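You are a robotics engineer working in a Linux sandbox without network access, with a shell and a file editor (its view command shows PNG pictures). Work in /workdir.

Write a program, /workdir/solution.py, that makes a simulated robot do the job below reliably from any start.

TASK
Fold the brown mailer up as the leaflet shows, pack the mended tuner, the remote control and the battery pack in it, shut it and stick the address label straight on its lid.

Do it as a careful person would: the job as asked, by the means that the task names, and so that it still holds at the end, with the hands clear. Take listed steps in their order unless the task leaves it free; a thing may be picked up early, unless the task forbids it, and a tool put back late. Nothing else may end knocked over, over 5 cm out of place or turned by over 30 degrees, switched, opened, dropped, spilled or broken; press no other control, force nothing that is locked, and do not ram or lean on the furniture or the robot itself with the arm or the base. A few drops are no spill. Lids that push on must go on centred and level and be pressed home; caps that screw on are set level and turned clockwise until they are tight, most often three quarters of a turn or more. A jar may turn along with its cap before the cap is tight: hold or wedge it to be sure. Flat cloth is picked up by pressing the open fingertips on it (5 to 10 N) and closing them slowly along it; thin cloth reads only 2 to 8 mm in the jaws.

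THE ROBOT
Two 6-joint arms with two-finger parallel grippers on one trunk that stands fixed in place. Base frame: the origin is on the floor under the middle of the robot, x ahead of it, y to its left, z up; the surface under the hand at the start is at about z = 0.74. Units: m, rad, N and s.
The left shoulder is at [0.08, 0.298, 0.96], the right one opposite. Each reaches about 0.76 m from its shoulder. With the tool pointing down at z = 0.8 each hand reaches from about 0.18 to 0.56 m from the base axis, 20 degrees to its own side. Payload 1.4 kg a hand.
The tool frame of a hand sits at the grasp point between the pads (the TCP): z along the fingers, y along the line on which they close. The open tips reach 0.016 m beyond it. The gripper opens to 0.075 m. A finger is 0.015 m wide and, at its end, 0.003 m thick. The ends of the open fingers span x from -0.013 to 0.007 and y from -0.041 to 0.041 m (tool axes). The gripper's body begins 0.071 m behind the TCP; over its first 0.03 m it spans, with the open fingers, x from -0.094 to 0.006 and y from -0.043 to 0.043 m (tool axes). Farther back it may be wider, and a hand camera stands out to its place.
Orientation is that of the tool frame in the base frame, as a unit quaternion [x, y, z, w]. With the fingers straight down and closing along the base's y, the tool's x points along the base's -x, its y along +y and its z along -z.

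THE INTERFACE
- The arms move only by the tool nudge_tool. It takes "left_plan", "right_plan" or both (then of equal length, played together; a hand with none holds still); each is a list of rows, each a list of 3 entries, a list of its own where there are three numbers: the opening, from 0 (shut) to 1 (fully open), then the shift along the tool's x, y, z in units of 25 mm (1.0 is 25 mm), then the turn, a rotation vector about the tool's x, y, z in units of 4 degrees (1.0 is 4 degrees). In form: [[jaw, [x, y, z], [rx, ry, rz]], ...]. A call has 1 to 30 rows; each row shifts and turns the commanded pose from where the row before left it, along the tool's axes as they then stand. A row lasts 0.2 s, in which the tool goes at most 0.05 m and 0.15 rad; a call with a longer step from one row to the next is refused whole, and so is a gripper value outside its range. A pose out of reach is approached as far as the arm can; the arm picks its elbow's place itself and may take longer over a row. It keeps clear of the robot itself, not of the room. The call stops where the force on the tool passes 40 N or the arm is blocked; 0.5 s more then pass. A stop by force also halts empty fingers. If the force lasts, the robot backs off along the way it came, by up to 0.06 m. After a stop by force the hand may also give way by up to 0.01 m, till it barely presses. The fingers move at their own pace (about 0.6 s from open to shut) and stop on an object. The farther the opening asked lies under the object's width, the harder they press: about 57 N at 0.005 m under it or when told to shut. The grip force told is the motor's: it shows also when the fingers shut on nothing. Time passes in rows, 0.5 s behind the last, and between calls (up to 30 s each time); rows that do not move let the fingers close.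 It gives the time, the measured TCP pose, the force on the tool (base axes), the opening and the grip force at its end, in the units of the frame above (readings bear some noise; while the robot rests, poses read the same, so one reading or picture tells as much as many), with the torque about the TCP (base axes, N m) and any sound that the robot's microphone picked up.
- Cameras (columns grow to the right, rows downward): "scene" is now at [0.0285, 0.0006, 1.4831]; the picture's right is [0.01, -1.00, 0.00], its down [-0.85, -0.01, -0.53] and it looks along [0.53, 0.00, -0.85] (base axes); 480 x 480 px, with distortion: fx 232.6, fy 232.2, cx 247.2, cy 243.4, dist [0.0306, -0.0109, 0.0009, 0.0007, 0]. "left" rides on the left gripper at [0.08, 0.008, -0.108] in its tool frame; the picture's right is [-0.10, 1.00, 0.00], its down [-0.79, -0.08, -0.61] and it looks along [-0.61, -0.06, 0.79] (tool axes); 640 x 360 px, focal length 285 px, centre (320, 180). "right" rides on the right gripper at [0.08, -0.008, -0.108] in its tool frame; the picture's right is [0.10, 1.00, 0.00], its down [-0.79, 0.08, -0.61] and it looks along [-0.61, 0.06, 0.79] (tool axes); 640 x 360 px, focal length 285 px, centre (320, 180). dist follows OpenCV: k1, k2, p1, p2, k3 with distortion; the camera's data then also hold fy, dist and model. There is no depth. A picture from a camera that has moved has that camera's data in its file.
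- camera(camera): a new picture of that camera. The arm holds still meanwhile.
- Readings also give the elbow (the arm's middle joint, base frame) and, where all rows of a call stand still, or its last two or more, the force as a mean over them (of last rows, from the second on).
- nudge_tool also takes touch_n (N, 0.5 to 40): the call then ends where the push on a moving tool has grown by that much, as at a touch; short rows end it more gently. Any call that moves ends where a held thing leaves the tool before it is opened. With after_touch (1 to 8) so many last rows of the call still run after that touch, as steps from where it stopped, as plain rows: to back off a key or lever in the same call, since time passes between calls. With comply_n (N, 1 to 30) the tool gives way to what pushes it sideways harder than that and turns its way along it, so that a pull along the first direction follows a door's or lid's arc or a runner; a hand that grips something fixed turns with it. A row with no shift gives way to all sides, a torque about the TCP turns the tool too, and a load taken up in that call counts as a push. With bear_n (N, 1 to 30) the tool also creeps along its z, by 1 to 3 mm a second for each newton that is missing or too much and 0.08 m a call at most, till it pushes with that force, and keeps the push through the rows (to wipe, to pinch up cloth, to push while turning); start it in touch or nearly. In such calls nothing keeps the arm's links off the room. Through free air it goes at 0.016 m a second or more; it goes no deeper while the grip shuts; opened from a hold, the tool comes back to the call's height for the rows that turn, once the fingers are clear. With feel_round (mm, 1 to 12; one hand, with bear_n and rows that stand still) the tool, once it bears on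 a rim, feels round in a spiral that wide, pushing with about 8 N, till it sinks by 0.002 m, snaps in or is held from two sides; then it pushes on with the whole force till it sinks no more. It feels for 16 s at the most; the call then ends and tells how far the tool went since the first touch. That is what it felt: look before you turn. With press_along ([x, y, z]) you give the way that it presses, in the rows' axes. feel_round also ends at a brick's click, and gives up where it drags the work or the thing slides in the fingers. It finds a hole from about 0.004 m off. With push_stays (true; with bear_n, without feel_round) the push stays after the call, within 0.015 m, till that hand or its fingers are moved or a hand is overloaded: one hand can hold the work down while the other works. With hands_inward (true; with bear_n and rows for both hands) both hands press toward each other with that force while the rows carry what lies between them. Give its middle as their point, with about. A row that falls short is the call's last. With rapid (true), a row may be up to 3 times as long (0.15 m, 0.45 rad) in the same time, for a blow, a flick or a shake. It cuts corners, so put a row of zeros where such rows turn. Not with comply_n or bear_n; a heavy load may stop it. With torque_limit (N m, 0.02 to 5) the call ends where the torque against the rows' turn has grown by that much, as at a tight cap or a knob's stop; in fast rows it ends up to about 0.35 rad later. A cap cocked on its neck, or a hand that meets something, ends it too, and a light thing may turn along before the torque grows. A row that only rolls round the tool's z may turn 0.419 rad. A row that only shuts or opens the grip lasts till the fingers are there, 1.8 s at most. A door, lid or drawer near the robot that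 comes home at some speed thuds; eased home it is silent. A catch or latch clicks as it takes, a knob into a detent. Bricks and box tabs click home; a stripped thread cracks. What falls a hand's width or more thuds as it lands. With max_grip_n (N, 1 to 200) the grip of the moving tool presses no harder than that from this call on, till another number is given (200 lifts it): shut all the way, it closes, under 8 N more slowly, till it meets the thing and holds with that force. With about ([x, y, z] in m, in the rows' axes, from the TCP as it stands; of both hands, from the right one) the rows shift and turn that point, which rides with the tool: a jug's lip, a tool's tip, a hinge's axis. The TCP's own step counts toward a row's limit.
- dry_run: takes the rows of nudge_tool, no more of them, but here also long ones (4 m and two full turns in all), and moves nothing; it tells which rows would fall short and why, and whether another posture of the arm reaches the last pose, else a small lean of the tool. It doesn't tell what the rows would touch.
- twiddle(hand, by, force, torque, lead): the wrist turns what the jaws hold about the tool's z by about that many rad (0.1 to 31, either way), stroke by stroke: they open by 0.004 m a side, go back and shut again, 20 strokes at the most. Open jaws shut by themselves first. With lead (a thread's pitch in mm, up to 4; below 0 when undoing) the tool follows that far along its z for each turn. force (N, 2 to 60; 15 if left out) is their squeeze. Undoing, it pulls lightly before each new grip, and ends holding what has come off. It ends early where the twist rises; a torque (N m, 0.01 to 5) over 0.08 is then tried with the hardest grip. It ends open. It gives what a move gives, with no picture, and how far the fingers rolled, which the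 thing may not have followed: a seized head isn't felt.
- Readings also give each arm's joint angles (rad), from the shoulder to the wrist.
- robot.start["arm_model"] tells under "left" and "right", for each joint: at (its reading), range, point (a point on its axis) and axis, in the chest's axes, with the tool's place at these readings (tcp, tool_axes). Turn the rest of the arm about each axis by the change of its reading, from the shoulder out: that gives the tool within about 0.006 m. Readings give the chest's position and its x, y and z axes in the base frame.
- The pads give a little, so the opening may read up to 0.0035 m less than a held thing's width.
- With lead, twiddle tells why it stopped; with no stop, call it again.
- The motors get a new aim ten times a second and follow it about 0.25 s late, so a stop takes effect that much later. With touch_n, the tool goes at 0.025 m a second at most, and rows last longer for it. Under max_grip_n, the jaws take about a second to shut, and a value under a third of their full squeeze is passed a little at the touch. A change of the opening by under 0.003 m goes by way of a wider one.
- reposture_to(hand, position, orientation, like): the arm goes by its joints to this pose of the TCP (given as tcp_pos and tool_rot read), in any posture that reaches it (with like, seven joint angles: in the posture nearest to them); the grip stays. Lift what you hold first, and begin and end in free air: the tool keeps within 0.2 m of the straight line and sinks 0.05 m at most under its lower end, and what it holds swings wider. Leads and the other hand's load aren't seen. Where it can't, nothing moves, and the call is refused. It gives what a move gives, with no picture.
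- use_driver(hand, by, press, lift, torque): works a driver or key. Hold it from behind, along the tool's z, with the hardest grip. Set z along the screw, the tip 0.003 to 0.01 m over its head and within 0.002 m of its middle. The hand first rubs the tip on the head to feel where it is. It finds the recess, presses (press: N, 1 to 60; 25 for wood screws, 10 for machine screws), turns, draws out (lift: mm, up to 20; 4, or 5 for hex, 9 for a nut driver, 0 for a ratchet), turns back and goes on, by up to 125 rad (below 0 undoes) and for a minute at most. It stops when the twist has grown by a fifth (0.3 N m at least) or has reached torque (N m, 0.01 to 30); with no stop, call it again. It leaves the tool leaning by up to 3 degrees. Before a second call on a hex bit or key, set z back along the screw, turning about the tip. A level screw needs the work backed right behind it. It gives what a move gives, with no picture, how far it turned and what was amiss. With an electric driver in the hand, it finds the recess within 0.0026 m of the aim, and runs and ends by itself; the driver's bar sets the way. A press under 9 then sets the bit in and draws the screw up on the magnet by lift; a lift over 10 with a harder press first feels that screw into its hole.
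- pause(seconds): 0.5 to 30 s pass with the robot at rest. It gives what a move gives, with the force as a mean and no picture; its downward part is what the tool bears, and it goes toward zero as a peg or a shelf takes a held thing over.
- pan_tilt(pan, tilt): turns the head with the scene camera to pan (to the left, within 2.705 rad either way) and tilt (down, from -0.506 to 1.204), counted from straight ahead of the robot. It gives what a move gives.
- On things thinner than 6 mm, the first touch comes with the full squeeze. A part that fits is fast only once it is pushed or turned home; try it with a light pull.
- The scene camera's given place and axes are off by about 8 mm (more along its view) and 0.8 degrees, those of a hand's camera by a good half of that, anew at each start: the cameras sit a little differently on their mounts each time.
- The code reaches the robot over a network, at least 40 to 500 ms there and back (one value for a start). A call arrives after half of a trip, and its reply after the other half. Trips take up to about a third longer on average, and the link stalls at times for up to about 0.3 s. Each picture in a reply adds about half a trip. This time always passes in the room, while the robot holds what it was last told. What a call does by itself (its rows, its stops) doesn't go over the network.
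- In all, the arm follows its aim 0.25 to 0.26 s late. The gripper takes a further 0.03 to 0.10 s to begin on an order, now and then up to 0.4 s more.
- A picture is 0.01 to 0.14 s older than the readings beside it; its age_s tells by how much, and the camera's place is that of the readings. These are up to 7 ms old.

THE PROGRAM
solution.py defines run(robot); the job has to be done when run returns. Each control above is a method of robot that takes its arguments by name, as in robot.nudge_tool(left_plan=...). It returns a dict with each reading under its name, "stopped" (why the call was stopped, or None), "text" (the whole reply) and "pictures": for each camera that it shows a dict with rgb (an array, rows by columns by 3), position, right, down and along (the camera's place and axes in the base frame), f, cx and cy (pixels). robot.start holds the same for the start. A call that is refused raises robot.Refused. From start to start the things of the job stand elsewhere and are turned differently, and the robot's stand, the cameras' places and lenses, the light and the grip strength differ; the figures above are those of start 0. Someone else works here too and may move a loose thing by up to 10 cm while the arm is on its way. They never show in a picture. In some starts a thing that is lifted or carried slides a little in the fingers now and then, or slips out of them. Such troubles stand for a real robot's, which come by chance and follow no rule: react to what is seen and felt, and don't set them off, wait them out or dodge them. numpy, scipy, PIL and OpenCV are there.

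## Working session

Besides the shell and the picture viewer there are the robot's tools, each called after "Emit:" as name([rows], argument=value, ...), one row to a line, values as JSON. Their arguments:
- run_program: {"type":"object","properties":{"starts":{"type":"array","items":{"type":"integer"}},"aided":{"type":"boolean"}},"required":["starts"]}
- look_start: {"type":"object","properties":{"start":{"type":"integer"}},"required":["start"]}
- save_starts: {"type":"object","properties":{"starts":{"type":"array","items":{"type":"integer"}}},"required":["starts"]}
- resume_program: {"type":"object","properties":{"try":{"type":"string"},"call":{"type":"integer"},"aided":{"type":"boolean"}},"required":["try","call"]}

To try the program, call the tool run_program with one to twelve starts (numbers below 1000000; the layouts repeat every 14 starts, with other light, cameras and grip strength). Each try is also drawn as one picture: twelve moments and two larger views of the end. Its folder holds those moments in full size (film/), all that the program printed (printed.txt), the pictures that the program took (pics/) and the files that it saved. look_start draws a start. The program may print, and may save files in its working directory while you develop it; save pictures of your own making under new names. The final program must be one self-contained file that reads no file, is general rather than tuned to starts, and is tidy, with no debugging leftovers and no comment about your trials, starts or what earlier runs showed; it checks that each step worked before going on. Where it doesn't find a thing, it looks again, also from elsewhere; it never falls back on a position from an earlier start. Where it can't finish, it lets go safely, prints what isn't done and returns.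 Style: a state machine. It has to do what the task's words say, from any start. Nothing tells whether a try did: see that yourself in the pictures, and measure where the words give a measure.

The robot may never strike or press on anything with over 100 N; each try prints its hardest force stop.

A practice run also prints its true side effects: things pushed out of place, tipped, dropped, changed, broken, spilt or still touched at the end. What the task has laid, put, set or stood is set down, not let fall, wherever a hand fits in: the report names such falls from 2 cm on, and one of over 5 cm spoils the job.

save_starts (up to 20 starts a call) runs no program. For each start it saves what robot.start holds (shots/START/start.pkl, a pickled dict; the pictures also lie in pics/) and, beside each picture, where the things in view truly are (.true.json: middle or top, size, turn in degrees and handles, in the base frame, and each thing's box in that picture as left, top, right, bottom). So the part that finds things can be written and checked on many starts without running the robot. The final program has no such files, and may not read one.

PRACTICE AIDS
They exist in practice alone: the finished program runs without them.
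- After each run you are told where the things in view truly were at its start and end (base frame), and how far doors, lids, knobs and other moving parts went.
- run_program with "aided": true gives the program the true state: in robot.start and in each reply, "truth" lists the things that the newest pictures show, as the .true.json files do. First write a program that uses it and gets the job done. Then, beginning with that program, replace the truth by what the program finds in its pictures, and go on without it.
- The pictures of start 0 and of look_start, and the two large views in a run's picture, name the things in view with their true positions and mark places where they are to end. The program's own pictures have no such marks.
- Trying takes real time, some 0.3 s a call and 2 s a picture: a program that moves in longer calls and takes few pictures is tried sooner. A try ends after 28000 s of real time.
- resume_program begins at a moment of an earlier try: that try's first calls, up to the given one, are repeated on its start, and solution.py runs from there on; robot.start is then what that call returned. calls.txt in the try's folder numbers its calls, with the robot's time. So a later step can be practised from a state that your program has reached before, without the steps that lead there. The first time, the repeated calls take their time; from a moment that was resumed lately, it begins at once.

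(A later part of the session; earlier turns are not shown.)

```bash
cd /workdir && ls src && wc -l src/*.py && cat src/h_sides.py
```

```text
a_motion.py
b_cam.py
c_blank.py
d_mailer.py
d_track.py
d_wares.py
dev.py
e_bench.py
exp60.py
exp61.py
exp62.py
exp63.py
exp64.py
exp65.py
exp66.py
exp67.py
exp70.py
exp71.py
exp72.py
exp73.py
exp74.py
exp75.py
g_walls.py
h_sides.py
i_goods.py
j_lid.py
k_label.py
kin.py
z_machine.py
   374 src/a_motion.py
    43 src/b_cam.py
   271 src/c_blank.py
    50 src/d_mailer.py
   196 src/d_track.py
    57 src/d_wares.py
   153 src/dev.py
   182 src/e_bench.py
     2 src/exp60.py
     3 src/exp61.py
     8 src/exp62.py
     9 src/exp63.py
     9 src/exp64.py
     4 src/exp65.py
    17 src/exp66.py
     3 src/exp67.py
     6 src/exp70.py
     9 src/exp71.py
    19 src/exp72.py
     5 src/exp73.py
     8 src/exp74.py
    13 src/exp75.py
   228 src/g_walls.py
   257 src/h_sides.py
   308 src/i_goods.py
   150 src/j_lid.py
   121 src/k_label.py
    45 src/kin.py
   101 src/z_machine.py
  2651 total


# ---------------------------------------------------------------- the ears and the side walls

THREE_CARDS = (0.007, 0.0115)
EAR_GAP = 0.0095  # an opening in which two ears can slide
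EAR_PUSH = {  # where an ear is pushed, and the fingers' lean and pitch by the ear's angle
    "front": (-0.104, {-10: (46, 24), 60: (56, 22), 120: (62, 12), 165: (66, 3)}),
    "back": (0.095, {-10: (46, 15), 30: (56, 15), 90: (63, 20), 135: (67, 26), 165: (67, 31)})}


def sideways(s, lean, pitch):
    """Fingers pitched forward and leaned so that they point in from the side s."""
    return rot(X, -s * lean) @ ori(0, pitch)


def rolled(s, outer, over):
    """The folds of a side whose top and inner wall together have come over by an angle."""
    return {("outer", s): outer, ("top", s): min(over, 95), ("inner", s): max(over - 95, 0)}


class Sides(Walls):
    @property
    def rolling_hand(self):
        """The hand whose side is the next to be finished, if any."""
        return next((arm for arm in self.both if ("outer", arm.side) not in self.fast), None)

    def beside(self, arm, u, v, z, lean, pitch, jaw=0.0, push=(0, 0, 0)):
        return {arm: self.at((u, arm.side * v, z), sideways(arm.side, lean, pitch), jaw, push)}

    def astride(self, arm, jaw=0.0, down=0.0, lean=0.0, up=0.0, u=-0.038, pitch=38):
        """The fingers deep on both sides of the hand's own side of the mailer, the palm's edge on its top."""
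        s, R = arm.side, ori(0, pitch)
        tip = vec(u, -s * 0.003, 0.069) + R @ vec(-0.006, 0, 0.077 - up)
        return {arm: self.at(s * 0.103 * Y + rot(X, -s * lean) @ tip, rot(X, -s * 1.15 * lean) @ R, jaw, -down * Z)}

    def by_wall(self, arm, jaw=0.0, down=0.0, lean=0.0, up=0.0):
        """A pinch on the middle of the hand's own finished side wall."""
        s = arm.side
        return {arm: self.at(vec(0.01, s * 0.104, up) + rot(X, -s * lean) @ vec(0, -s * 0.0045, 0.028), rot(X, -s * 1.1 * lean) @ ori(0, 38), jaw, -down * Z)}

    def on_ear(self, arm, wall, deg, load=1.0, radius=0.041):
        s, (u, leans) = arm.side, EAR_PUSH[wall]
        turn, shift = placement((wall + " ear", s), {wall: self.folds[wall], (wall + " ear", s): deg})
        R = sideways(s, *[np.interp(deg, list(leans), column) for column in zip(*leans.values())])
        return {arm: self.at(turn @ vec(u, s * (0.1005 + radius), -0.005) + shift, R, 0.0, load * crease_moment(deg, 0.067) / radius * turn[:, 2])}

    def fold_ear(self, arm, wall, to=174):
        """An ear is folded in; it springs back by about half."""
        ear, rest = (wall + " ear", arm.side), 0.53 * (to - 8)
        for _ in range(3):
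            now = self.folds[ear]
            if now > rest - 10:
                return
            self.move(self.beside(arm, 0.0, 0.18, 0.07, 50, 15), self.on_ear(arm, wall, now - 15, 0, 0.08), self.on_ear(arm, wall, now - 30, 0, 0.075), speed=0.15)
            self.locate("back")
            self.move(self.on_ear(arm, wall, now - 30, 0))
            self.move(*[self.on_ear(arm, wall, deg) for deg in np.linspace(now, to, 9)], speed=0.07)
            place, stuck = self.box, np.linalg.norm(arm.now.p - arm.goal.p) > 0.018
            self.move(*[self.on_ear(arm, wall, deg, load) for deg, load in zip(np.linspace(to, rest - 35, 6), (0.8, 0.6, 0.3, 0, 0, 0))])
            self.folds[ear] = rest
            self.locate(ear)
            if stuck or not self.lies_at(place, 0.02, 10):
                self.folds[ear] = min(now + 15, rest - 20)
                self.slide([self.other(arm)], place, 6)
                self.bear_on(self.other(arm), 14)
        require(self.folds[ear] > rest - 18, "an ear does not stay folded")

    def hold_right_ears(self):
        """The right hand folds its ears in and takes both between its fingers, which holds the two walls up."""
        left, right = self.both
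        self.fold_ear(right, "front")
        self.fold_ear(right, "back", 130)
        self.move(self.beside(right, -0.005, 0.17, 0.08, 45, 25), self.beside(right, -0.01, 0.13, 0.105, 10, 35, 0.07), self.beside(right, -0.01, 0.112, 0.105, 0, 38, 0.07))
        self.locate("back")
        self.move(self.beside(right, 0.03, 0.11, 0.036, 0, 50, 0.07), speed=0.08)
        self.move(self.beside(right, 0.032, 0.1, 0.032, 0, 50, EAR_GAP), rest=3, speed=0.012)
        self.move(self.astride(right, EAR_GAP, pitch=52), self.astride(right, EAR_GAP, 6, pitch=54), speed=0.025)
        self.move({left: left.goal.but(jaw=0.04)}, rest=4, max_grip_n=200)
        self.move({left: left.goal.but(self.box.R @ vec(0, 0.03, 0.06))})
        return "square_back_wall"

    def square_back_wall(self):
        """The left hand pulls the wall upright by the lid's wing, the right one clamps its ears, and the lid is bent back out of the sides' way."""
        left, right = self.both

        def round_wing(back, jaw, out=0.0, wing=20, u=0.192):
            return {left: self.by_wing(left, back, self.folds["lid"], wing, 18, jaw, out=out, u=u)}

        def push_lid_back(by, u):
            self.move({left: left.goal.but(by * self.box.R[:, 0])}, speed=0.06)
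            self.move(round_wing(89, 0.06, 0.012, u=u), round_wing(89, 0.06, 0.055, u=u),
                      {left: self.at((0.0, 0.19, 0.15 if self.side_is_up(left) else 0.11), ori(-70, 50, -30))}, speed=0.15)
            self.locate("back")

        self.move({left: self.at((-0.02, 0.17, 0.14), ori(-70, 45), 0.06)}, round_wing(self.folds["back"], 0.06, 0.055), speed=0.15)
        self.locate("front", "back")
        require(self.folds["front"] > 78, "the front wall fell back")
        self.move(round_wing(self.folds["back"], 0.06, 0.045), round_wing(self.folds["back"], 0.06, wing=12), speed=0.08)
        self.move(round_wing(84, 0.006, wing=0), {**round_wing(92, 0.006, wing=0), **self.astride(right, EAR_GAP, 8)}, speed=0.04, rest=2)
        self.folds["back"] = 89
        self.locate("back")
        if self.folds["back"] < 86.5:
            self.move({left: left.goal.but(-min(0.012, 0.12 * cosd(self.folds["back"])) * self.box.R[:, 0])}, speed=0.04)
        self.grip([right], 0.0)
        require(holds(right, ONE_CARD), "the ears are not between the fingers")
        self.move({**self.astride(right, down=9), **round_wing(89, 0.06, 0.012)}, rest=3)
        push_lid_back(0.055, 0.192)
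        for by in (0.06, 0.075):
            if self.folds["back"] + self.folds["lid"] > 88:
                self.move(round_wing(89, 0.06, 0.055, u=0.222), speed=0.15)
                self.move(round_wing(89, 0.06, 0.008, u=0.222), speed=0.08)
                push_lid_back(by, 0.222)
        if self.box.o[0] - 0.0035 * self.box.yaw < 0.412:  # the left arm would be cramped
            self.slide([right], self.side_place, 6)
            self.locate()
        self.bear_on(right, 12)
        return "square_front_wall"

    def square_front_wall(self):
        """Where the front wall has given way under the right palm, the left hand pushes it upright again."""
        def before_wall(u, z, force=0.0):
            v, pitch = self.front_wall_grip
            return {self.left: self.at((u, v, z), ori(-90, pitch), 0.0, force * X)}

        self.match_mailer({"front": 45, "back": 12}, [self.folds])
        if 68 < self.folds["front"] < 85:
            lookout = {self.left: self.left.goal}
            self.move(before_wall(-0.115, 0.13), before_wall(-0.115, 0.055))
            self.move(before_wall(-0.08, 0.055), before_wall(-0.073, 0.055, 4), speed=0.03, rest=4)
            self.move(before_wall(-0.1, 0.055), before_wall(-0.1, 0.13), lookout)
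            self.folds["front"] = 86
            self.locate("front", "back")
        require(self.folds["front"] > 76 and self.folds["back"] > 80, "the ears do not hold the walls up")
        return "raise_side"

    def raise_side(self):
        """With the ears in, the holding hand tips the mailer so that the other one gets under the side, and raises it."""
        arm = self.rolling_hand
        s = arm.side

        def hold(lean):
            return self.astride(self.right, down=9, lean=lean) if arm is self.left else self.by_wall(self.left, down=4 if lean else 12, lean=lean)

        def on_outer(deg, lean, radius, load=1.0):
            turn, shift = placement(("outer", s), {("outer", s): deg})
            return {arm: self.at(turn @ vec(-0.01, s * (0.103 + radius), -0.004) + shift, sideways(s, lean, 22), 0.0, load * 0.14 / radius * turn[:, 2])}

        if self.side_is_up(arm):
            self.move(self.beside(arm, 0.02, 0.26, 0.15, 35, 20), self.beside(arm, 0.0, 0.24, 0.06, 60, 22), on_outer(28, 65, 0.075, 0))
            self.move(on_outer(55, 70, 0.06, 0), speed=0.06)
            self.folds["outer", s] = 54
            return "roll_side"
        self.fold_ear(arm, "front")
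        self.fold_ear(arm, "back")
        self.move(self.beside(arm, 0.0, 0.18, 0.085, 45, 20))
        for lean in (14, 17):
            self.move(self.beside(arm, 0.03, 0.268, 0.1, 28, 20))
            self.locate()
            self.move(hold(lean), speed=0.05)
            self.move(self.beside(arm, 0.03, 0.268, 0.05, 28, 20), self.beside(arm, 0.02, 0.225, 0.048, 40, 22), speed=0.06)
            self.move({**hold(10), **self.beside(arm, 0.0, 0.185, 0.042, 58, 22)}, {**hold(0), **on_outer(42, 68, 0.065)}, speed=0.05)
            self.folds["outer", s] = 38
            self.locate(("outer", s))
            if self.side_is_up(arm):
                break
            self.move(self.beside(arm, 0.03, 0.268, 0.06, 40, 20))
        require(self.side_is_up(arm), "the finger did not get under the side")
        self.move(on_outer(58, 68, 0.06), on_outer(75, 70, 0.056), on_outer(88, 70, 0.056), speed=0.05)
        require(np.linalg.norm(arm.now.p - arm.goal.p) < 0.03, "the side does not come up")
        self.move(on_outer(55, 70, 0.06, 0), speed=0.06)
        self.folds["outer", s] = 54
        return "roll_side"

    def roll_side(self):
        """One finger leads the inner wall over and down; the other one backs the outer wall, and the two close on them."""
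        arm, self.clicks = self.rolling_hand, 0
        s = arm.side

        def lead(outer, over, radius, lean, force):
            turn, shift = placement(("inner", s), rolled(s, outer, over))
            return {arm: self.at(turn @ vec(-0.016, s * (0.1833 + radius), -0.002) + shift, sideways(s, lean, 24), 0.06, force * turn[:, 2], -s)}

        def span(over, below, radius):
            inside = folded(("inner", s), rolled(s, 90, over), (-0.01, s * (0.1833 + radius), -CARD / 2))
            outside = folded(("outer", s), rolled(s, 90, over), (-0.01, s * (0.1766 - below), 0))
            gap = outside - inside
            lean = np.degrees(np.arctan2(-gap[2], s * gap[1]))
            return {arm: self.at((inside + outside) / 2, sideways(s, lean, 22), np.linalg.norm(gap), -2 * Z)}

        self.move(lead(52, 0, 0.035, 72, 0), speed=0.06, rest=2)
        self.locate(("outer", s))
        self.move(lead(70, 0, 0.036, 72, 1), lead(90, 0, 0.036, 72, 2), lead(90, 35, 0.038, 68, 3), lead(90, 70, 0.042, 45, 3), speed=0.05)
        self.folds.update({("outer", s): 90, ("top", s): 60, ("inner", s): max(12, self.folds["inner", s])})
        self.locate(("top", s))
        self.move(span(95, 0.022, 0.045), span(120, 0.026, 0.048), speed=0.04, max_grip_n=40)
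        self.move(span(150, 0.035, 0.048), span(180, 0.045, 0.045), speed=0.04)
        self.grip([arm], 0.0, 40)
        require(holds(arm, THREE_CARDS), "the inner wall did not come down against the ears")
        self.folds.update({("top", s): 90, ("inner", s): 90})
        return "latch_side"

    def retake_side(self):
        self.take_wall(self.rolling_hand)
        return "latch_side"

    def latch_side(self):
        """The palm presses the rolled side down till its tabs click into the floor, at last with the other hand off, so that the walls can settle."""
        arm = self.rolling_hand

        def clicks_under(force):
            self.move(self.astride(arm, 0.013, force, u=-0.028), speed=0.04)
            self.grip([arm], 0.0, 40)
            self.grip([arm], 0.013, rest=4)
            return self.clicks >= 2

        self.grip([arm], 0.011)
        self.locate()
        self.move(self.astride(arm, 0.011, up=0.02, u=-0.028), speed=0.05)
        self.move(self.astride(arm, 0.011, u=-0.028), self.astride(arm, 0.011, 6, u=-0.028), speed=0.025)
        latched = any(clicks_under(force) for force in (11, 14))
        self.leave_wall(self.other(arm))
        require(latched or any(clicks_under(force) for force in (14, 17, 20, 22, 22)), "the side's tabs did not click home")
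        clicks_under(19)
        self.move(self.astride(arm, 0.013, u=-0.028, up=0.004), speed=0.05)
        self.leave_wall(arm)
        return "finish_side"

    def finish_side(self):
        arm = self.rolling_hand
        self.fast |= {"front": 85} | {(name, arm.side): 90 for name in ("front ear", "back ear", "outer", "top", "inner")}
        return "change_sides" if arm is self.left else "turn_tray"

    def change_sides(self):
        """The left hand holds the mailer by its finished side; the ears of the other one have sprung back."""
        left = self.left
        self.take_wall(left)
        self.move(self.by_wall(left, up=0.002))
        self.slide([left], self.second_place)
        self.move(self.by_wall(left, down=12))
        self.folds.update({ear: min(self.folds[ear], sprung) for ear, sprung in ((("front ear", -1), 75), (("back ear", -1), 63))})
        self.locate()
        return "raise_side"

    def take_wall(self, arm):
        def above(share):
            return {arm: self.by_wall(arm, 0.045)[arm].but(share * self.box.R @ vec(-0.02, 0, 0.075))}

        self.move(above(1), speed=0.18)
        self.locate()
        self.move(above(0.8), self.by_wall(arm, 0.03), speed=0.08)
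        self.grip([arm], 0.0)
        require(holds(arm, THREE_CARDS), "the side wall is not between the fingers")

    def leave_wall(self, arm):
        self.let_go([arm], 0.04)
        self.move({arm: arm.goal.but(self.box.R @ vec(-0.025, 0, 0.085))}, speed=0.08)
```

```bash
cd /workdir && cat src/i_goods.py && cat src/z_machine.py
```

```text
# ---------------------------------------------------------------- making room and packing

Berth = namedtuple("Berth", "u v lean nudge")  # where a thing is let down, the hand's lean, and how far it is then slid along u
BERTHS = {TUNER: Berth(0.029, 0.028, -15, 0), BATTERY: Berth(0.029, -0.053, -15, 0), REMOTE: Berth(-0.031, 0.011, 9, 0.012)}
PITCHES = sorted(range(-30, 46, 5), key=lambda pitch: abs(pitch - 19))
BLANK_ZONES = (((-0.15, -0.175), (0.34, 0.175)), ((-0.078, -0.267), (0.078, 0.267)))
FOLDING_ZONE = ((-0.12, -0.3), (0.19, 0.275))
TRAY_ZONE = ((-0.12, -0.3), (0.26, 0.21))
HANDY_PLACE = Frame([0.48, 0.33, TABLE], 0)  # for the left hand
PACKING_SPACE = ((-0.058, -0.08), (0.07, 0.09))  # what the lid's flaps leave free


def in_zone(frame, zone, points):
    local = frame.into(points)[..., :2]
    return ((local > zone[0]) & (local < zone[1])).all(-1)


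def footprint(thing, frame, ends=0.0, sides=0.0):
    """Points all over a thing's base, with margins."""
    return frame.out(np.mgrid[-1:1:7j, -1:1:5j, 0:1].reshape(3, -1).T * [thing.length / 2 + ends, thing.width / 2 + sides, 0])


def gripped_width(thing, turn):
    return thing.length if turn % 180 else thing.width


def round_thing(thing, frame, turn, pitch):
    """The open fingers on both sides of a thing."""
    return Pose(frame.o + (0.004 + 0.006 * abs(sind(pitch))) * Z, ori(frame.yaw + turn, pitch), min(JAW_MAX, gripped_width(thing, turn) + 0.026))


def before(pose):
    """The pose from which the hand's camera sees what the fingers are about to take."""
    return pose.but(pose.R @ vec(0.01, 0, -0.07) + 0.015 * Z, JAW_MAX)


def at_berth(thing, box, pitch):
    u, v, lean, _ = BERTHS[thing]
    z = CARD + 0.004 + 0.006 * sind(pitch) + thing.width / 2 * abs(sind(lean))
    return Pose(box.out([u, v, z]), box.R @ rot(Y, lean) @ ori(-90, pitch))


class Goods(Sides):
    def __init__(self, robot):
        super().__init__(robot)
        self.goods = dict.fromkeys(BERTHS)  # where each one lies that is not yet packed
        self.carried, self.trail = None, []  # what the left hand has taken, and the poses by which it has come since

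    def map_table(self, view):
        """Keeps the places on the table's level where there is no room: all but wood, card and the goods."""
        points = grid_round(Frame([0.5, 0, TABLE], 0), 0.65, 0.005)
        taken = view.warp(points, colour_layers(view)["solid"]) >= 0
        for thing, frame in self.goods.items():
            taken &= outside_by(frame, thing, points) > 0.02
        self.taken = points[ndimage.binary_opening(taken, iterations=2)]

    def choose_places(self):
        """The mailer is folded as far to the right as the things there allow."""
        x, y, _ = self.taken.T
        side = np.clip(y[(x > 0.3) & (x < 0.52) & (y < self.box.o[1])].max(initial=-1) + 0.285, -0.05, 0.12)
        depth = x[(x > 0.5) & (np.abs(y - side) < 0.1)].min(initial=1) - 0.345
        self.flat_place = Frame([min(np.clip(self.box.o[0], 0.33, 0.36), max(depth, 0.3)), side, TABLE], 0)
        self.near_place, self.fold_place = (Frame([x, side, TABLE], 25 * side - 1) for x in (0.405, 0.448))
        self.wall_place, self.side_place = Frame([0.44, side, TABLE], -13), Frame([0.44, side, TABLE], -4)
        self.second_place = Frame([0.435, min(side + 0.08, 0.17), TABLE], 0)
        self.closing_place = Frame([0.425, max(side - 0.05, 0), TABLE], 60 * max(side - 0.05, 0))
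        packing, labelling = vec(0.42, max(side - 0.07, -0.05), TABLE), vec(0.45, max(side - 0.12, -0.06), TABLE)
        self.packing_place = Frame(packing, self.left.bearing(packing) + 83)
        self.labelling_place = Frame(labelling, self.right.bearing(labelling) - 10)

    def seek(self, thing, arm, level, view=None):
        """A thing's frame as the head sees it or, failing that, as a hand sees it from several places."""
        frame, match = find_thing(view or self.look(), thing, Frame([0.5, arm.side * 0.2, level], 0), 0.42)
        for x, y in (frame.o[:2], (0.38, 0), (0.72, 0), (0.5, arm.side * 0.45)):
            if match > thing.sure:
                break
            clear = arm.side * self.box.o[1] + 0.33 - 0.4 * max(0, x - 0.44)
            spot = vec(np.clip(x, 0.25, 0.75), arm.side * np.clip(arm.side * y, clear, 0.45), level)
            self.move({arm: self.viewpoint(arm, spot, 0, -15, 0, 0.3)}, speed=0.18)
            frame, match = find_thing(self.look(arm), thing, Frame(spot, 0), 0.25)
        require(match > thing.sure, f"the {thing.name} is not to be seen")
        return frame

    # -- planning

    def grasps(self, thing, frame, turns=(0, 180), pitches=PITCHES):
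        """The turns and pitches with which the left hand reaches a thing."""
        for pitch in pitches:
            for turn in turns:
                pose = round_thing(thing, frame, turn, pitch)
                facing = abs(wrap(frame.yaw + turn - self.left.bearing(frame.o))) < 100
                off_trunk = np.linalg.norm((pose.p + pose.R @ CAMERA)[:2]) > 0.235
                if facing and off_trunk and gripped_width(thing, turn) < 0.06 and self.left.reaches(pose) and self.left.reaches(pose.but(0.06 * Z)):
                    yield turn, pitch

    def packing_pitches(self, thing, box):
        """For each pitch with which a thing may be taken, the one with which it is laid into the mailer."""
        poses = {pitch: at_berth(thing, box, pitch) for pitch in PITCHES if 10 <= pitch <= 35}
        possible = [pitch for pitch, pose in poses.items() if self.left.reaches(pose) and self.left.reaches(pose.but(0.09 * Z))]
        nearest = {pitch: min(possible, key=lambda other: abs(other - pitch), default=25) for pitch in PITCHES}
        return {pitch: other for pitch, other in nearest.items() if thing.length * abs(sind(other - pitch)) < 0.012}

    def free_spots(self, thing, zones):
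        """Frames on the table where a thing can wait and be taken again, the handiest first."""
        room = KDTree(np.vstack([self.taken] + [footprint(other, frame) for other, frame in self.goods.items() if other is not thing]))
        spots = []
        for point in grid_round(HANDY_PLACE, 0.22, 0.01).reshape(-1, 3):
            if room.query(point)[0] < 0.025 or any(in_zone(*zone, point) for zone in zones):
                continue
            for turn in (0, -20, 20, -45, 45):
                frame = Frame(point, self.left.bearing(point) + turn)
                gap = room.query(footprint(thing, frame, 0.0, 0.01))[0].min()
                if gap > 0.01 and not any(in_zone(*zone, footprint(thing, frame, 0.002, 0.002)).any() for zone in zones):
                    spots.append((abs(point[0] - 0.5) + 0.002 * abs(turn) - 6 * min(gap, 0.03), frame))
        return [frame for _, frame in sorted(spots, key=lambda spot: spot[0])]

    def plan_parking(self, thing, grasps, zones):
        """One of the grasps of a thing, a spot outside some zones where it can be taken for packing, and the pose that sets it down there; or None."""
        pitches = list(self.packing_pitches(thing, self.packing_place))
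        spots = self.free_spots(thing, zones)
        for handy in (True, False):
            for spot in spots[:40] + spots[40::1 + len(spots) // 80]:
                grasp = next((grasp for turn, pitch in grasps for grasp in self.grasps(thing, spot, (turn, turn + 180), [pitch])), None)
                if grasp and (not handy or any(self.grasps(thing, spot, pitches=pitches))):
                    return next(one for one in grasps if one[1] == grasp[1] and (one[0] - grasp[0]) % 180 == 0), spot, round_thing(thing, spot, *grasp)
        return None

    # -- handling

    def pick_up(self, thing, turn, pitch):
        """Takes a thing if it still lies where it was seen; tells whether it did."""
        left, expected = self.left, self.goods[thing]
        self.move({left: before(round_thing(thing, expected, turn, pitch))}, speed=0.18)
        frame, match = find_thing(self.look(left), thing, expected, 0.12)
        if match > thing.sure and np.linalg.norm(frame.o - expected.o) < 0.025 and abs(frame.yaw - expected.yaw) < 15:
            pose, width = round_thing(thing, frame, turn, pitch), gripped_width(thing, turn)
            self.move({left: pose.but(0.035 * Z)}, {left: pose.but(0.02 * Z)}, speed=0.08)
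            self.move({left: pose}, speed=0.025)
            self.grip([left], 0.0)
            if holds(left, (width - 0.007, width + 0.005)):
                self.carried, self.trail = thing, [pose]
                self.carry(pose.but(0.06 * Z), speed=0.1)
                return True
            self.grip([left], pose.jaw)
            self.let_up(left, 0.06)
        self.seek_again(thing)
        return False

    def seek_again(self, thing):
        self.move({self.left: self.parked(self.left)}, speed=0.2)
        self.goods[thing] = self.seek(thing, self.left, TABLE)

    def carry(self, *poses, speed=0.15):
        self.move(*[{self.left: pose.but(jaw=0.0)} for pose in poses], speed=speed)
        self.trail += poses
        require(self.left.width > 0.01, f"the {self.carried.name} slipped from the fingers")

    def set_down(self, pose, above, nudge=(0, 0, 0)):
        left = self.left
        self.carry(above)
        self.carry(pose.toward(above, 0.15), speed=0.08)
        self.move(*[{left: pose.but(by, 0.0)} for by in (0.007 * Z, 0.007 * Z + nudge, nudge)], speed=0.025)
        self.grip([left], left.width + 0.007)
        self.carried = None
        self.move({left: above.but(nudge, left.goal.jaw)}, speed=0.1)

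    def take_back(self):
        """The left hand goes back the way it came, and lays down what it may still hold."""
        first, above, *rest = self.trail
        try:
            self.carry(*rest[::-1], above, speed=0.1)
            self.set_down(first, above)
        finally:
            self.carried = None

    def shove(self, pose, by, height=0.06):
        """The shut fingers press on a thing and drag it along."""
        left = self.left
        self.move({left: pose.but(height * Z)}, speed=0.18)
        self.hold_down(left, pose, 3)
        self.move({left: pose.but(by, push=unit(by) - 3 * Z)}, speed=0.05)
        self.let_up(left, height)

    def draw_near(self, thing):
        """A thing that lies where the hand cannot take it is dragged by its near end."""
        left, frame = self.left, self.goods[thing]
        by = 0.12 * unit(HANDY_PLACE.o - frame.o)
        end = max(footprint(thing, frame, -0.015, -thing.width / 2), key=by.dot) + thing.height * Z
        pose = next(filter(left.reaches, [Pose(end, ori(left.bearing(end) - 10, pitch, 90)) for pitch in (*PITCHES, 50, 55, 60)]), None)
        require(pose, f"the {thing.name} is out of reach")
        self.shove(pose, by)
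        self.seek_again(thing)

    def move_aside(self, thing, zones):
        """Tries to lay a thing down outside some zones; tells whether there was a way to try."""
        grasps = list(self.grasps(thing, self.goods[thing], (0, 180, 90, 270)))
        plan = grasps and self.plan_parking(thing, grasps, zones)
        if plan:
            grasp, spot, pose = plan
            if self.pick_up(thing, *grasp):
                self.set_down(pose, pose.but(0.06 * Z))
                self.goods[thing] = spot
        return bool(plan)

    def make_room(self):
        """Goods that lie where the blank is slid or the hands work low are moved aside."""
        zones = [(self.box.toward(self.flat_place, share), zone) for share in np.linspace(0, 1, 5) for zone in BLANK_ZONES]
        zones.append((Frame(self.fold_place.o, 0), FOLDING_ZONE))
        for thing in (REMOTE, TUNER, BATTERY):
            if any(in_zone(*zone, footprint(thing, self.goods[thing])).any() for zone in zones) and self.move_aside(thing, zones):
                return "make_room"
        return "square_blank"

    def carry_tray(self, goal):
        """The right hand slides the open mailer to a frame by its side wall."""
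        right = self.right
        for _ in range(3):
            if self.lies_at(goal, 0.015, 5):
                return
            self.take_wall(right)
            self.move(self.by_wall(right, up=0.002))
            self.slide([right], goal)
            self.catch_up([right])
            self.leave_wall(right)
            self.locate(within=0.2)
        require(self.lies_at(goal, 0.025, 8), "the mailer could not be slid into place")

    def leave_tray(self):
        self.move({self.right: self.at((-0.04, -0.22, 0.13), ori(0, 38), 0.04)}, {self.right: self.parked(self.right)}, speed=0.2)

    def turn_tray(self):
        """The mailer is turned so that the left hand reaches in beside the upright lid."""
        self.move({self.left: self.at((-0.04, 0.22, 0.13), ori(0, 38), 0.04)}, {self.left: self.parked(self.left)}, speed=0.2)
        self.carry_tray(self.packing_place)
        self.leave_tray()
        return "pack"

    def way_in(self):
        """Poses by which the left hand gets round the lid's wing."""
        return [self.at((0.1, 0.31, 0.1), ori(-60, 5), JAW_MAX), self.at((-0.01, 0.25, 0.125), ori(-80, 5), JAW_MAX)]

    def pack(self):
        left = self.left
        self.move({left: self.parked(left)}, speed=0.2)
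        thing = next(iter(self.goods), None)
        if thing is None:
            return "bend_lid_wings"
        self.goods[thing] = self.seek(thing, left, TABLE)
        pitches = self.packing_pitches(thing, self.box)
        grasp = next(self.grasps(thing, self.goods[thing], pitches=list(pitches)), None)
        if grasp is None:
            if not self.move_aside(thing, [(self.box, TRAY_ZONE)]):
                self.draw_near(thing)
        elif self.pick_up(thing, *grasp):
            self.carry(*self.way_in())
            self.locate()
            berth, pose, along = BERTHS[thing], at_berth(thing, self.box, pitches[grasp[1]]), self.box.R[:, 0]
            self.set_down(pose, pose.but(0.105 * Z - 0.5 * berth.u * along), berth.nudge * along)
            self.goods[thing] = Frame(pose.p, self.box.yaw - 90)
            return "check_inside"
        return "pack"

    def find_inside(self, thing):
        """A thing's frame on the mailer's floor as the left hand sees it, or None."""
        left = self.left
        self.move({left: self.viewpoint(left, self.box.out((-0.01, -0.06, 0)), -7, -15, 0, 0.3)})
        view = self.look(left)
        frame, match = find_thing(view, thing, Frame(self.box.out(CARD * Z), self.box.yaw - 90), 0.08)
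        shown = view.warp(footprint(thing, frame, -0.005, -0.005)[None] + thing.height * Z, colour_layers(view)[thing.colour]).mean()
        return frame if match > thing.sure - 0.5 and shown > 0.2 else None

    def reach_in(self):
        """What has slipped from the fingers may lie in the mailer."""
        self.move(*[{self.left: pose} for pose in self.way_in()], speed=0.2)
        return "check_inside"

    def check_inside(self):
        """A thing that lies in the mailer is packed, once it has been dragged out of the flaps' way."""
        thing = next(iter(self.goods))
        frame = self.find_inside(thing)
        if frame or in_zone(self.box, PACKING_SPACE, self.goods[thing].o):
            del self.goods[thing]
        for _ in range(2):
            if not frame or in_zone(self.box, PACKING_SPACE, footprint(thing, frame)).all():
                break
            outline, top = [self.box.into(footprint(thing, frame, inset, inset))[:, :2] for inset in (0, -0.013)]
            ways = np.clip(outline, *PACKING_SPACE) - outline
            worst = np.linalg.norm(ways, axis=1).argmax()
            u, v = np.clip(top[worst], (-0.045, -0.065), (0.04, 0.07))
            self.shove(self.at((u, v, CARD + thing.height), rot(Y, -350 * u) @ ori(-90, 20 - 150 * v)),
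                       self.box.R @ vec(*ways[worst] + 0.008 * unit(ways[worst]), 0), 0.09)
            frame = self.find_inside(thing)
        if not self.goods:
            self.close_up()
        self.move(*[{self.left: pose} for pose in self.way_in()[::-1]], speed=0.2)
        return "pack"

    def close_up(self):
        """The shut fingers go down behind the front wall and push the goods back, which leaves room for the tuck flap."""
        def finger(u, z):
            return {self.left: self.at((u, 0, z), rot(Y, 12) @ ori(-90, 22))}

        self.move(finger(-0.033, 0.1), speed=0.15)
        self.move(finger(-0.05, 0.032), speed=0.08)
        self.move(finger(-0.055, 0.013), finger(-0.038, 0.013), speed=0.025)
        self.move(finger(-0.045, 0.03), finger(-0.03, 0.11), speed=0.1)


# ---------------------------------------------------------------- the state machine
# Each state is a method that gives the name of the next one. A state that fails leads to release and assess,
# which go back to the state that fits what is seen.

MOST_VISITS, MOST_FAILURES, MOST_FAILURES_IN_ALL = 20, 5, 14
CARRYING_PANELS = ("front", "back", "lid", *[(name, s) for name in ("outer", "top") for s in (1, -1)])


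class Job(Label):
    surveyed = False

    def step(self, state):
        self.visits[state] += 1
        try:
            require(self.visits[state] <= MOST_VISITS, "it gets no further")
            return getattr(self, state)()
        except (Failed, ValueError, IndexError, cv2.error, self.robot.Refused) as trouble:
            print(f"{state}: {trouble}")
        self.failures[state] += 1
        if state == "give_up":
            return "done"
        return "release" if self.failures[state] < MOST_FAILURES and sum(self.failures.values()) < MOST_FAILURES_IN_ALL else "give_up"

    def survey(self):
        first_view = self.find_blank()
        self.measure_arms()
        view = self.measure_head(first_view)
        self.goods = {thing: self.seek(thing, self.left, TABLE, view) for thing in BERTHS}
        self.map_table(view)
        self.choose_places()
        self.surveyed = True
        return "make_room"

    def release(self):
        """The hands ease off, let go of all but the label, back away and park; one that holds the mailer goes last."""
        self.rest_here(self.both)
        if self.carried:
            with suppress(Failed):
                self.take_back()
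        for arm in sorted(self.both, key=lambda arm: holds(arm, (ONE_CARD[0], THREE_CARDS[1]))):
            if np.linalg.norm(arm.goal.p - self.parked(arm).p) > 0.05:
                jaw = 0.0 if self.peeled_from and arm is self.right else min(arm.width + 0.025, JAW_MAX)
                self.move({arm: arm.goal.but(jaw=jaw)}, rest=4, lead=0, max_grip_n=200)
                back = arm.goal.but(0.005 * Z - 0.08 * arm.goal.R[:, 2])
                self.move({arm: back}, {arm: back.but(np.clip(TABLE + 0.18 - back.p[2], 0.01, 0.07) * Z)}, speed=0.06)
                self.move(*[{arm: pose} for pose in arm.by_joints(self.parked(arm).but(jaw=jaw))])
        return "check_feeder" if self.peeled_from else "assess" if self.surveyed else "survey"

    def assess(self):
        """All cameras look how far the mailer is folded, now that its panels are free to spring back."""
        sprung = {panel: min(deg, 75 if panel in WINGS or "ear" in panel[0] else 45) for panel, deg in self.folds.items()}
        guesses = [dict(self.folds), sprung, {**sprung, "back": min(self.folds["back"], 70)}]
        with suppress(Failed):
            self.match_mailer({}, guesses)
        turn = 60 - 12 * ((self.visits["assess"] - 1) % 3)
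        self.move({arm: Pose(self.box.o + (-0.04, arm.side * 0.27, 0.17), ori(-arm.side * turn, 25), JAW_MAX) for arm in self.both}, speed=0.2)
        self.match_mailer(dict.fromkeys(CARRYING_PANELS, 50), guesses)
        self.match_mailer({panel: 8 if panel in CARRYING_PANELS else 20 if panel in WINGS and self.goods else 70 for panel in HINGED}, [self.folds])
        self.park()
        return self.folding_state() if self.rolling_hand else self.closing_state()

    def folding_state(self):
        arm, folds = self.rolling_hand, self.folds
        if folds["outer", arm.side] > 80 and folds["top", arm.side] + folds["inner", arm.side] > 150:
            return "finish_side" if self.clicks >= (2 if self.failures["latch_side"] < 2 else 1) else "retake_side"
        if arm is self.right:
            return "change_sides"
        return "retake_wing" if folds["back"] + folds["lid"] > 12 else "make_room"

    def closing_state(self):
        if self.goods:
            return "reach_in" if self.lies_at(self.packing_place, 0.025, 8) else "turn_tray"
        if "lid" in self.fast:
            return "turn_parcel"
        if self.folds["lid"] < 54:
            return "bend_lid_wings"
        return "return_to_lid" if folded("tuck", self.folds, 0.329 * X)[0] > -0.075 else "lift_lid"

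    def give_up(self):
        self.release()
        return "done"

    def left_undone(self):
        if self.rolling_hand:
            yield "the mailer is not folded up"
        for thing in self.goods:
            yield f"the {thing.name} is not packed"
        if "lid" not in self.fast:
            yield "the lid is not shut"
        if not self.label_is_straight:
            yield "the address label is not stuck straight on the lid"


def run(robot):
    job, state = Job(robot), "survey"
    while state != "done":
        state = job.step(state)
    undone = list(job.left_undone())
    print("Not done: " + "; ".join(undone) if undone else "The mailer is folded, packed, shut and labelled.")
```

```bash
cd /workdir && cat src/j_lid.py && cat hold.py && cat build.sh && cat ed.py
```

```text
# ---------------------------------------------------------------- shutting the lid

SHUT = {"back": 88.5, "lid": 93, "tuck": 86, LEFT_WING: 90, RIGHT_WING: 90}
AJAR = {"lid": 59, "tuck": 32}
LID_TOP = 0.078


class Lid(Goods):
    def by_tuck(self, deg, jaw=0.0, out=0.0, down=0.0):
        """The left hand's pinch on its end of the tuck flap."""
        pose = self.on("tuck", {**self.folds, "tuck": max(deg, 0)}, (0.292 + out * sind(30), 0.064 + out * cosd(30), CARD / 2), ori(-120, 90, -90), jaw)
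        return {self.left: pose.but(push=-down * Z)}

    def cup(self, arm, lid, v, ahead=0.036, behind=0.0, inward=0.0, closing=0.0):
        """The fingers round the lid's side edge, one behind the lid and one ahead of it, against the wing."""
        s = arm.side
        return self.on("lid", {"back": self.folds["back"], "lid": lid}, (0.212, s * v, (ahead - behind) / 2),
                       ori(-s * 106, 90, -s * 90), ahead + behind, (0, -s * inward, closing))

    def bend_lid_wings(self):
        """Each hand takes its wing; one holds the lid while the other bends its wing far in."""
        left, right = self.both

        def wing(arm, deg, jaw=0.0, out=0.0, down=0.0):
            return {arm: self.by_wing(arm, self.folds["back"], self.folds["lid"], deg, 45, jaw, -down * Z, out, 0.216)}

        def as_they_stand(jaw, out=0.0):
            return {**wing(left, self.folds[LEFT_WING], jaw, out), **wing(right, self.folds[RIGHT_WING], jaw, out)}

        if self.folds[RIGHT_WING] < 35:
            self.move({right: self.at((-0.04, -0.22, 0.13), ori(0, 38), 0.04)}, speed=0.2)
            self.carry_tray(self.closing_place)
        self.move({arm: self.at((-0.01, arm.side * 0.23, 0.16), ori(-arm.side * 60, 45), 0.05) for arm in self.both}, speed=0.2)
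        if min(self.folds[panel] for panel in WINGS) < 52:
            self.move(as_they_stand(0.05, 0.06), speed=0.15)
            self.locate("lid", *WINGS)
            self.move(as_they_stand(0.05, 0.05), as_they_stand(0.05), speed=0.08)
            self.grip(self.both, 0.0, 60, rest=5)
            require(all(holds(arm, ONE_CARD) for arm in self.both), "a wing is not between the fingers")
            self.folds.update(back=88, lid=6)
            self.box = Frame(self.closing_place.o + 0.022 * X, self.closing_place.yaw)
            self.move(*[{**wing(left, deg, down=2), **wing(right, 20, down=2)} for deg in (35, 70, 95, 125)], speed=0.06)
            self.move(*[wing(left, deg, down=2) for deg in (95, 66)], *[wing(right, deg, down=2) for deg in (45, 70, 95, 125)], speed=0.06)
            self.folds.update(dict.fromkeys(WINGS, 62))
            self.move(wing(right, 95), as_they_stand(0.0), speed=0.08)
            self.grip(self.both, 0.03, rest=4)
            self.move(as_they_stand(0.03, 0.06))
            self.folds.update(back=86, lid=0)
        return "bend_tuck"

    def bend_tuck(self):
        left, right = self.both
        self.move({**self.by_tuck(self.folds["tuck"], 0.05, 0.07), right: self.cup(right, self.folds["lid"], 0.17)})
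        self.locate("lid", "tuck", *WINGS)
        require(min(self.folds[panel] for panel in WINGS) > 45, "the lid's wings do not stay bent")
        if self.folds["tuck"] < 28:
            self.move(self.by_tuck(self.folds["tuck"], 0.05, 0.05), self.by_tuck(self.folds["tuck"], 0.05), speed=0.08)
            self.grip([left], 0.0, 60, rest=5)
            require(holds(left, ONE_CARD), "the tuck flap is not between the fingers")
            self.folds.update(back=88, lid=3)
            self.move(*[self.by_tuck(deg, down=3) for deg in np.linspace(self.folds["tuck"], 88, 5)], speed=0.06)
            self.move(self.by_tuck(65, down=1), self.by_tuck(42), speed=0.08)
            self.grip([left], 0.03, rest=4)
            self.move(self.by_tuck(42, 0.03, 0.08))
            self.folds.update(back=86, lid=0, tuck=38)
        return "lower_lid"

    def lower_lid(self):
        """Both hands push the wings in and lower the lid till the wings are between the side walls; the right one then clamps its wing to the lid."""
        left, right = self.both

        def cups(lid, v, **more):
            return {arm: self.cup(arm, lid, v, **more) for arm in self.both}

        self.move(cups(self.folds["lid"], 0.165, behind=0.03))
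        self.locate("lid", "tuck")
        require(self.folds["tuck"] > 22, "the tuck flap does not stay bent")
        lid = self.folds["lid"]
        self.move(cups(lid, 0.13, behind=0.03))
        self.move(cups(lid, 0.1, behind=0.03, inward=1), cups(lid, 0.082, behind=0.02, inward=2), cups(lid + 2, 0.07, behind=0.002, inward=3), speed=0.04)
        self.folds["back"] = 89
        self.move(*[cups(deg, 0.069, inward=3, closing=1.4) for deg in np.linspace(min(lid + 10, 50), 50, 4)], speed=0.04)
        self.move({right: self.cup(right, 50, 0.066, 0.004, -0.004, 3, 1.4)}, speed=0.02, rest=4, max_grip_n=60)
        require(holds(right, (0.004, 0.012)), "the lid and its wing are not between the fingers")
        self.box = Frame(self.box.out((-0.012, 0, 0)), self.box.yaw)
        self.move({left: self.cup(left, 50, 0.1), right: self.cup(right, 50, 0.066, 0.004, -0.004).but(push=-1.5 * Z)}, {left: self.cup(left, 50, 0.15)}, speed=0.05)
        self.folds.update({"lid": 50, LEFT_WING: 86, RIGHT_WING: 172})
        return "tuck_in"

    def tuck_in(self):
        """The left fingers, astride the lid's front crease, fold the flap under and lead it in behind the front wall."""
        left, right = self.both

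        def ridge(lid, tuck, on_flap, on_lid, load=0.0, flap_gap=0.0, lid_gap=0.0, down=0.0):
            folds = {"back": 90, "lid": lid, "tuck": tuck}
            a, b = folded("tuck", folds, (0.262 + on_flap, -0.02, -0.001 - flap_gap)), folded("lid", folds, (0.262 - on_lid, -0.02, -0.002 - lid_gap))
            force, span = load * 0.2 / on_flap * placement("tuck", folds)[0][:, 2], b - a
            R = rot(Y, -np.degrees(np.arctan2(span[2], span[0]))) @ ori(-90, 35)
            return {left: self.at((a + b) / 2, R, np.linalg.norm(span), force - down * Z),
                    right: self.cup(right, lid, 0.066, 0.004, -0.004).but(push=-self.box.R @ force * (1, 1, 0.6) - 1.5 * Z)}

        self.move({left: self.at((-0.02, 0.15, 0.18), ori(-90, 60), 0.06)}, speed=0.15)
        self.locate("lid", LEFT_WING)
        require(self.folds["lid"] > 35 and self.folds[LEFT_WING] > 72, "the lid's wings are not between the side walls")
        self.folds["back"] = 89
        self.move(ridge(50, 38, 0.048, 0.015, 0, 0.02, 0.02), speed=0.15)
        self.move(ridge(50, 38, 0.048, 0.015, lid_gap=0.008), speed=0.05)
        self.move(ridge(50, 60, 0.048, 0.02, 0.5, lid_gap=0.008), ridge(50, 80, 0.046, 0.025, 0.9, lid_gap=0.008), speed=0.04)
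        self.move(ridge(52, 100, 0.042, 0.032, 1.0), ridge(55, 120, 0.038, 0.035, 0.4), speed=0.04)
        self.move(ridge(68, 112, 0.038, 0.035, down=2), speed=0.04)
        self.move({right: self.cup(right, 68, 0.068, 0.016)}, rest=3)
        self.move({right: self.cup(right, 68, 0.14, 0.016)}, speed=0.06)
        self.move({left: ridge(69, 96, 0.03, 0.035)[left].but(jaw=0.058, push=-3 * Z)}, rest=3, max_grip_n=200)
        self.folds.update({"lid": 69, "tuck": 95, RIGHT_WING: 90})
        return "press_lid"

    def on_lid(self, deg, down=0.0, above=0.0):
        return {self.left: self.at(folded("lid", {"back": 90, "lid": deg}, (0.227, 0, -0.003)) + above * Z, ori(-90, 35), 0.06, -down * Z, 1)}

    def press_lid(self):
        self.move(self.on_lid(80, 3), self.on_lid(90, 4), self.on_lid(90, 9), speed=0.03)
        self.move(self.on_lid(90), self.on_lid(90, above=0.03), speed=0.04)
        self.move({arm: self.at((-0.04, arm.side * 0.12, 0.16), ori(-arm.side * 50, 25), JAW_MAX) for arm in self.both})
        self.folds |= SHUT | AJAR
        views = self.match_mailer({"back": 6, "lid": 4}, [self.folds | SHUT])
        top = self.box.patch((-0.045, 0.045), (-0.08, 0.08), LID_TOP)
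        if min(view.samples(top, np.float32(brownness(view.rgb))).mean() for view in views[:2]) < 0.93:
            self.folds |= AJAR
            raise Failed("the lid does not stay shut")
        self.fast |= SHUT
        return "turn_parcel"

    def return_to_lid(self):
        self.move(self.on_lid(self.folds["lid"], above=0.05), speed=0.18)
        self.move(self.on_lid(self.folds["lid"]), speed=0.04)
        return "press_lid"

    def lift_lid(self):
        """A lid that has come down with its flap outside is lifted by the flap."""
        def under_flap(lid, v, gap):
            return {self.left: self.at(folded("tuck", {**self.folds, "lid": lid}, (0.305, v, CARD + gap)), ori(-90, 70))}

        lid = self.folds["lid"]
        self.move(under_flap(lid, 0.15, 0.012))
        self.move(under_flap(lid, 0.06, 0.012), under_flap(lid, 0.06, 0.003), under_flap(35, 0.06, 0.003), speed=0.05)
        self.move(under_flap(42, 0.16, 0.012))
        self.folds["lid"] = 44
        return "assess"
from tv import *
import lib,glob,sys
def shift(j,view,thing,fake=0.0):
    taken,now=j.trail[0],j.left.now
    turn=taken.R@now.R.T
    view=copy(view); view.p,view.R=taken.p+turn@(view.p-now.p),turn@view.R
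    grip=Frame([*taken.p[:2],TABLE],np.degrees(np.arctan2(-taken.R[0,1],taken.R[1,1])))
    f,m=lib._find(view,thing,grip,0.07,5)
    return (grip.into(f.o)[:2]*1e3).round(),round(float(m),2),round(np.degrees(np.arcsin(taken.R[2,0])))
def mark(j,view):
    grey = view.rgb[..., 0] < 1.5 * view.rgb[..., 2] + 10
    view.robot = grown(silhouette(view, [SLAB] + j.left.parts() + j.right.parts()), 8) & grey
keep=[]
for d in sorted(sum([glob.glob(f'runs/{r}_start*') for r in sys.argv[1:]],[])):
    out=[]
    for n,tag,b in looks(d[5:]):
        if tag.startswith('pack'):
            j,views,loose,tr=load(b); mark(j,views[0])
            out.append(f'{j.carried.name[:3]} %s m%s p%s'%shift(j,views[0],j.carried))
            if j.carried.name.startswith('rem'): keep.append((j,views[0]))
    print(d[5:],' | '.join(out))
im=cv2.imread('runs/118_start145/pics/608_left.png')[...,::-1]
for j,v in keep[:8]:
    v.rgb=v.raw=np.ascontiguousarray(im); v.balance(CARD_COLOUR/np.median(cv2.imread('runs/118_start145/pics/744_left.png')[...,::-1][60:150,250:380].reshape(-1,3),0)); mark(j,v); print('145:',shift(j,v,j.carried))
cat src/[a-z]_*.py src/dev.py src/$1.py > solution.py
def sub(f,a,b,n=1):
    f='/workdir/src/'+f if '/' not in f else f
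    s=open(f).read(); assert s.count(a)==n,(f,a,s.count(a)); open(f,'w').write(s.replace(a,b))
```

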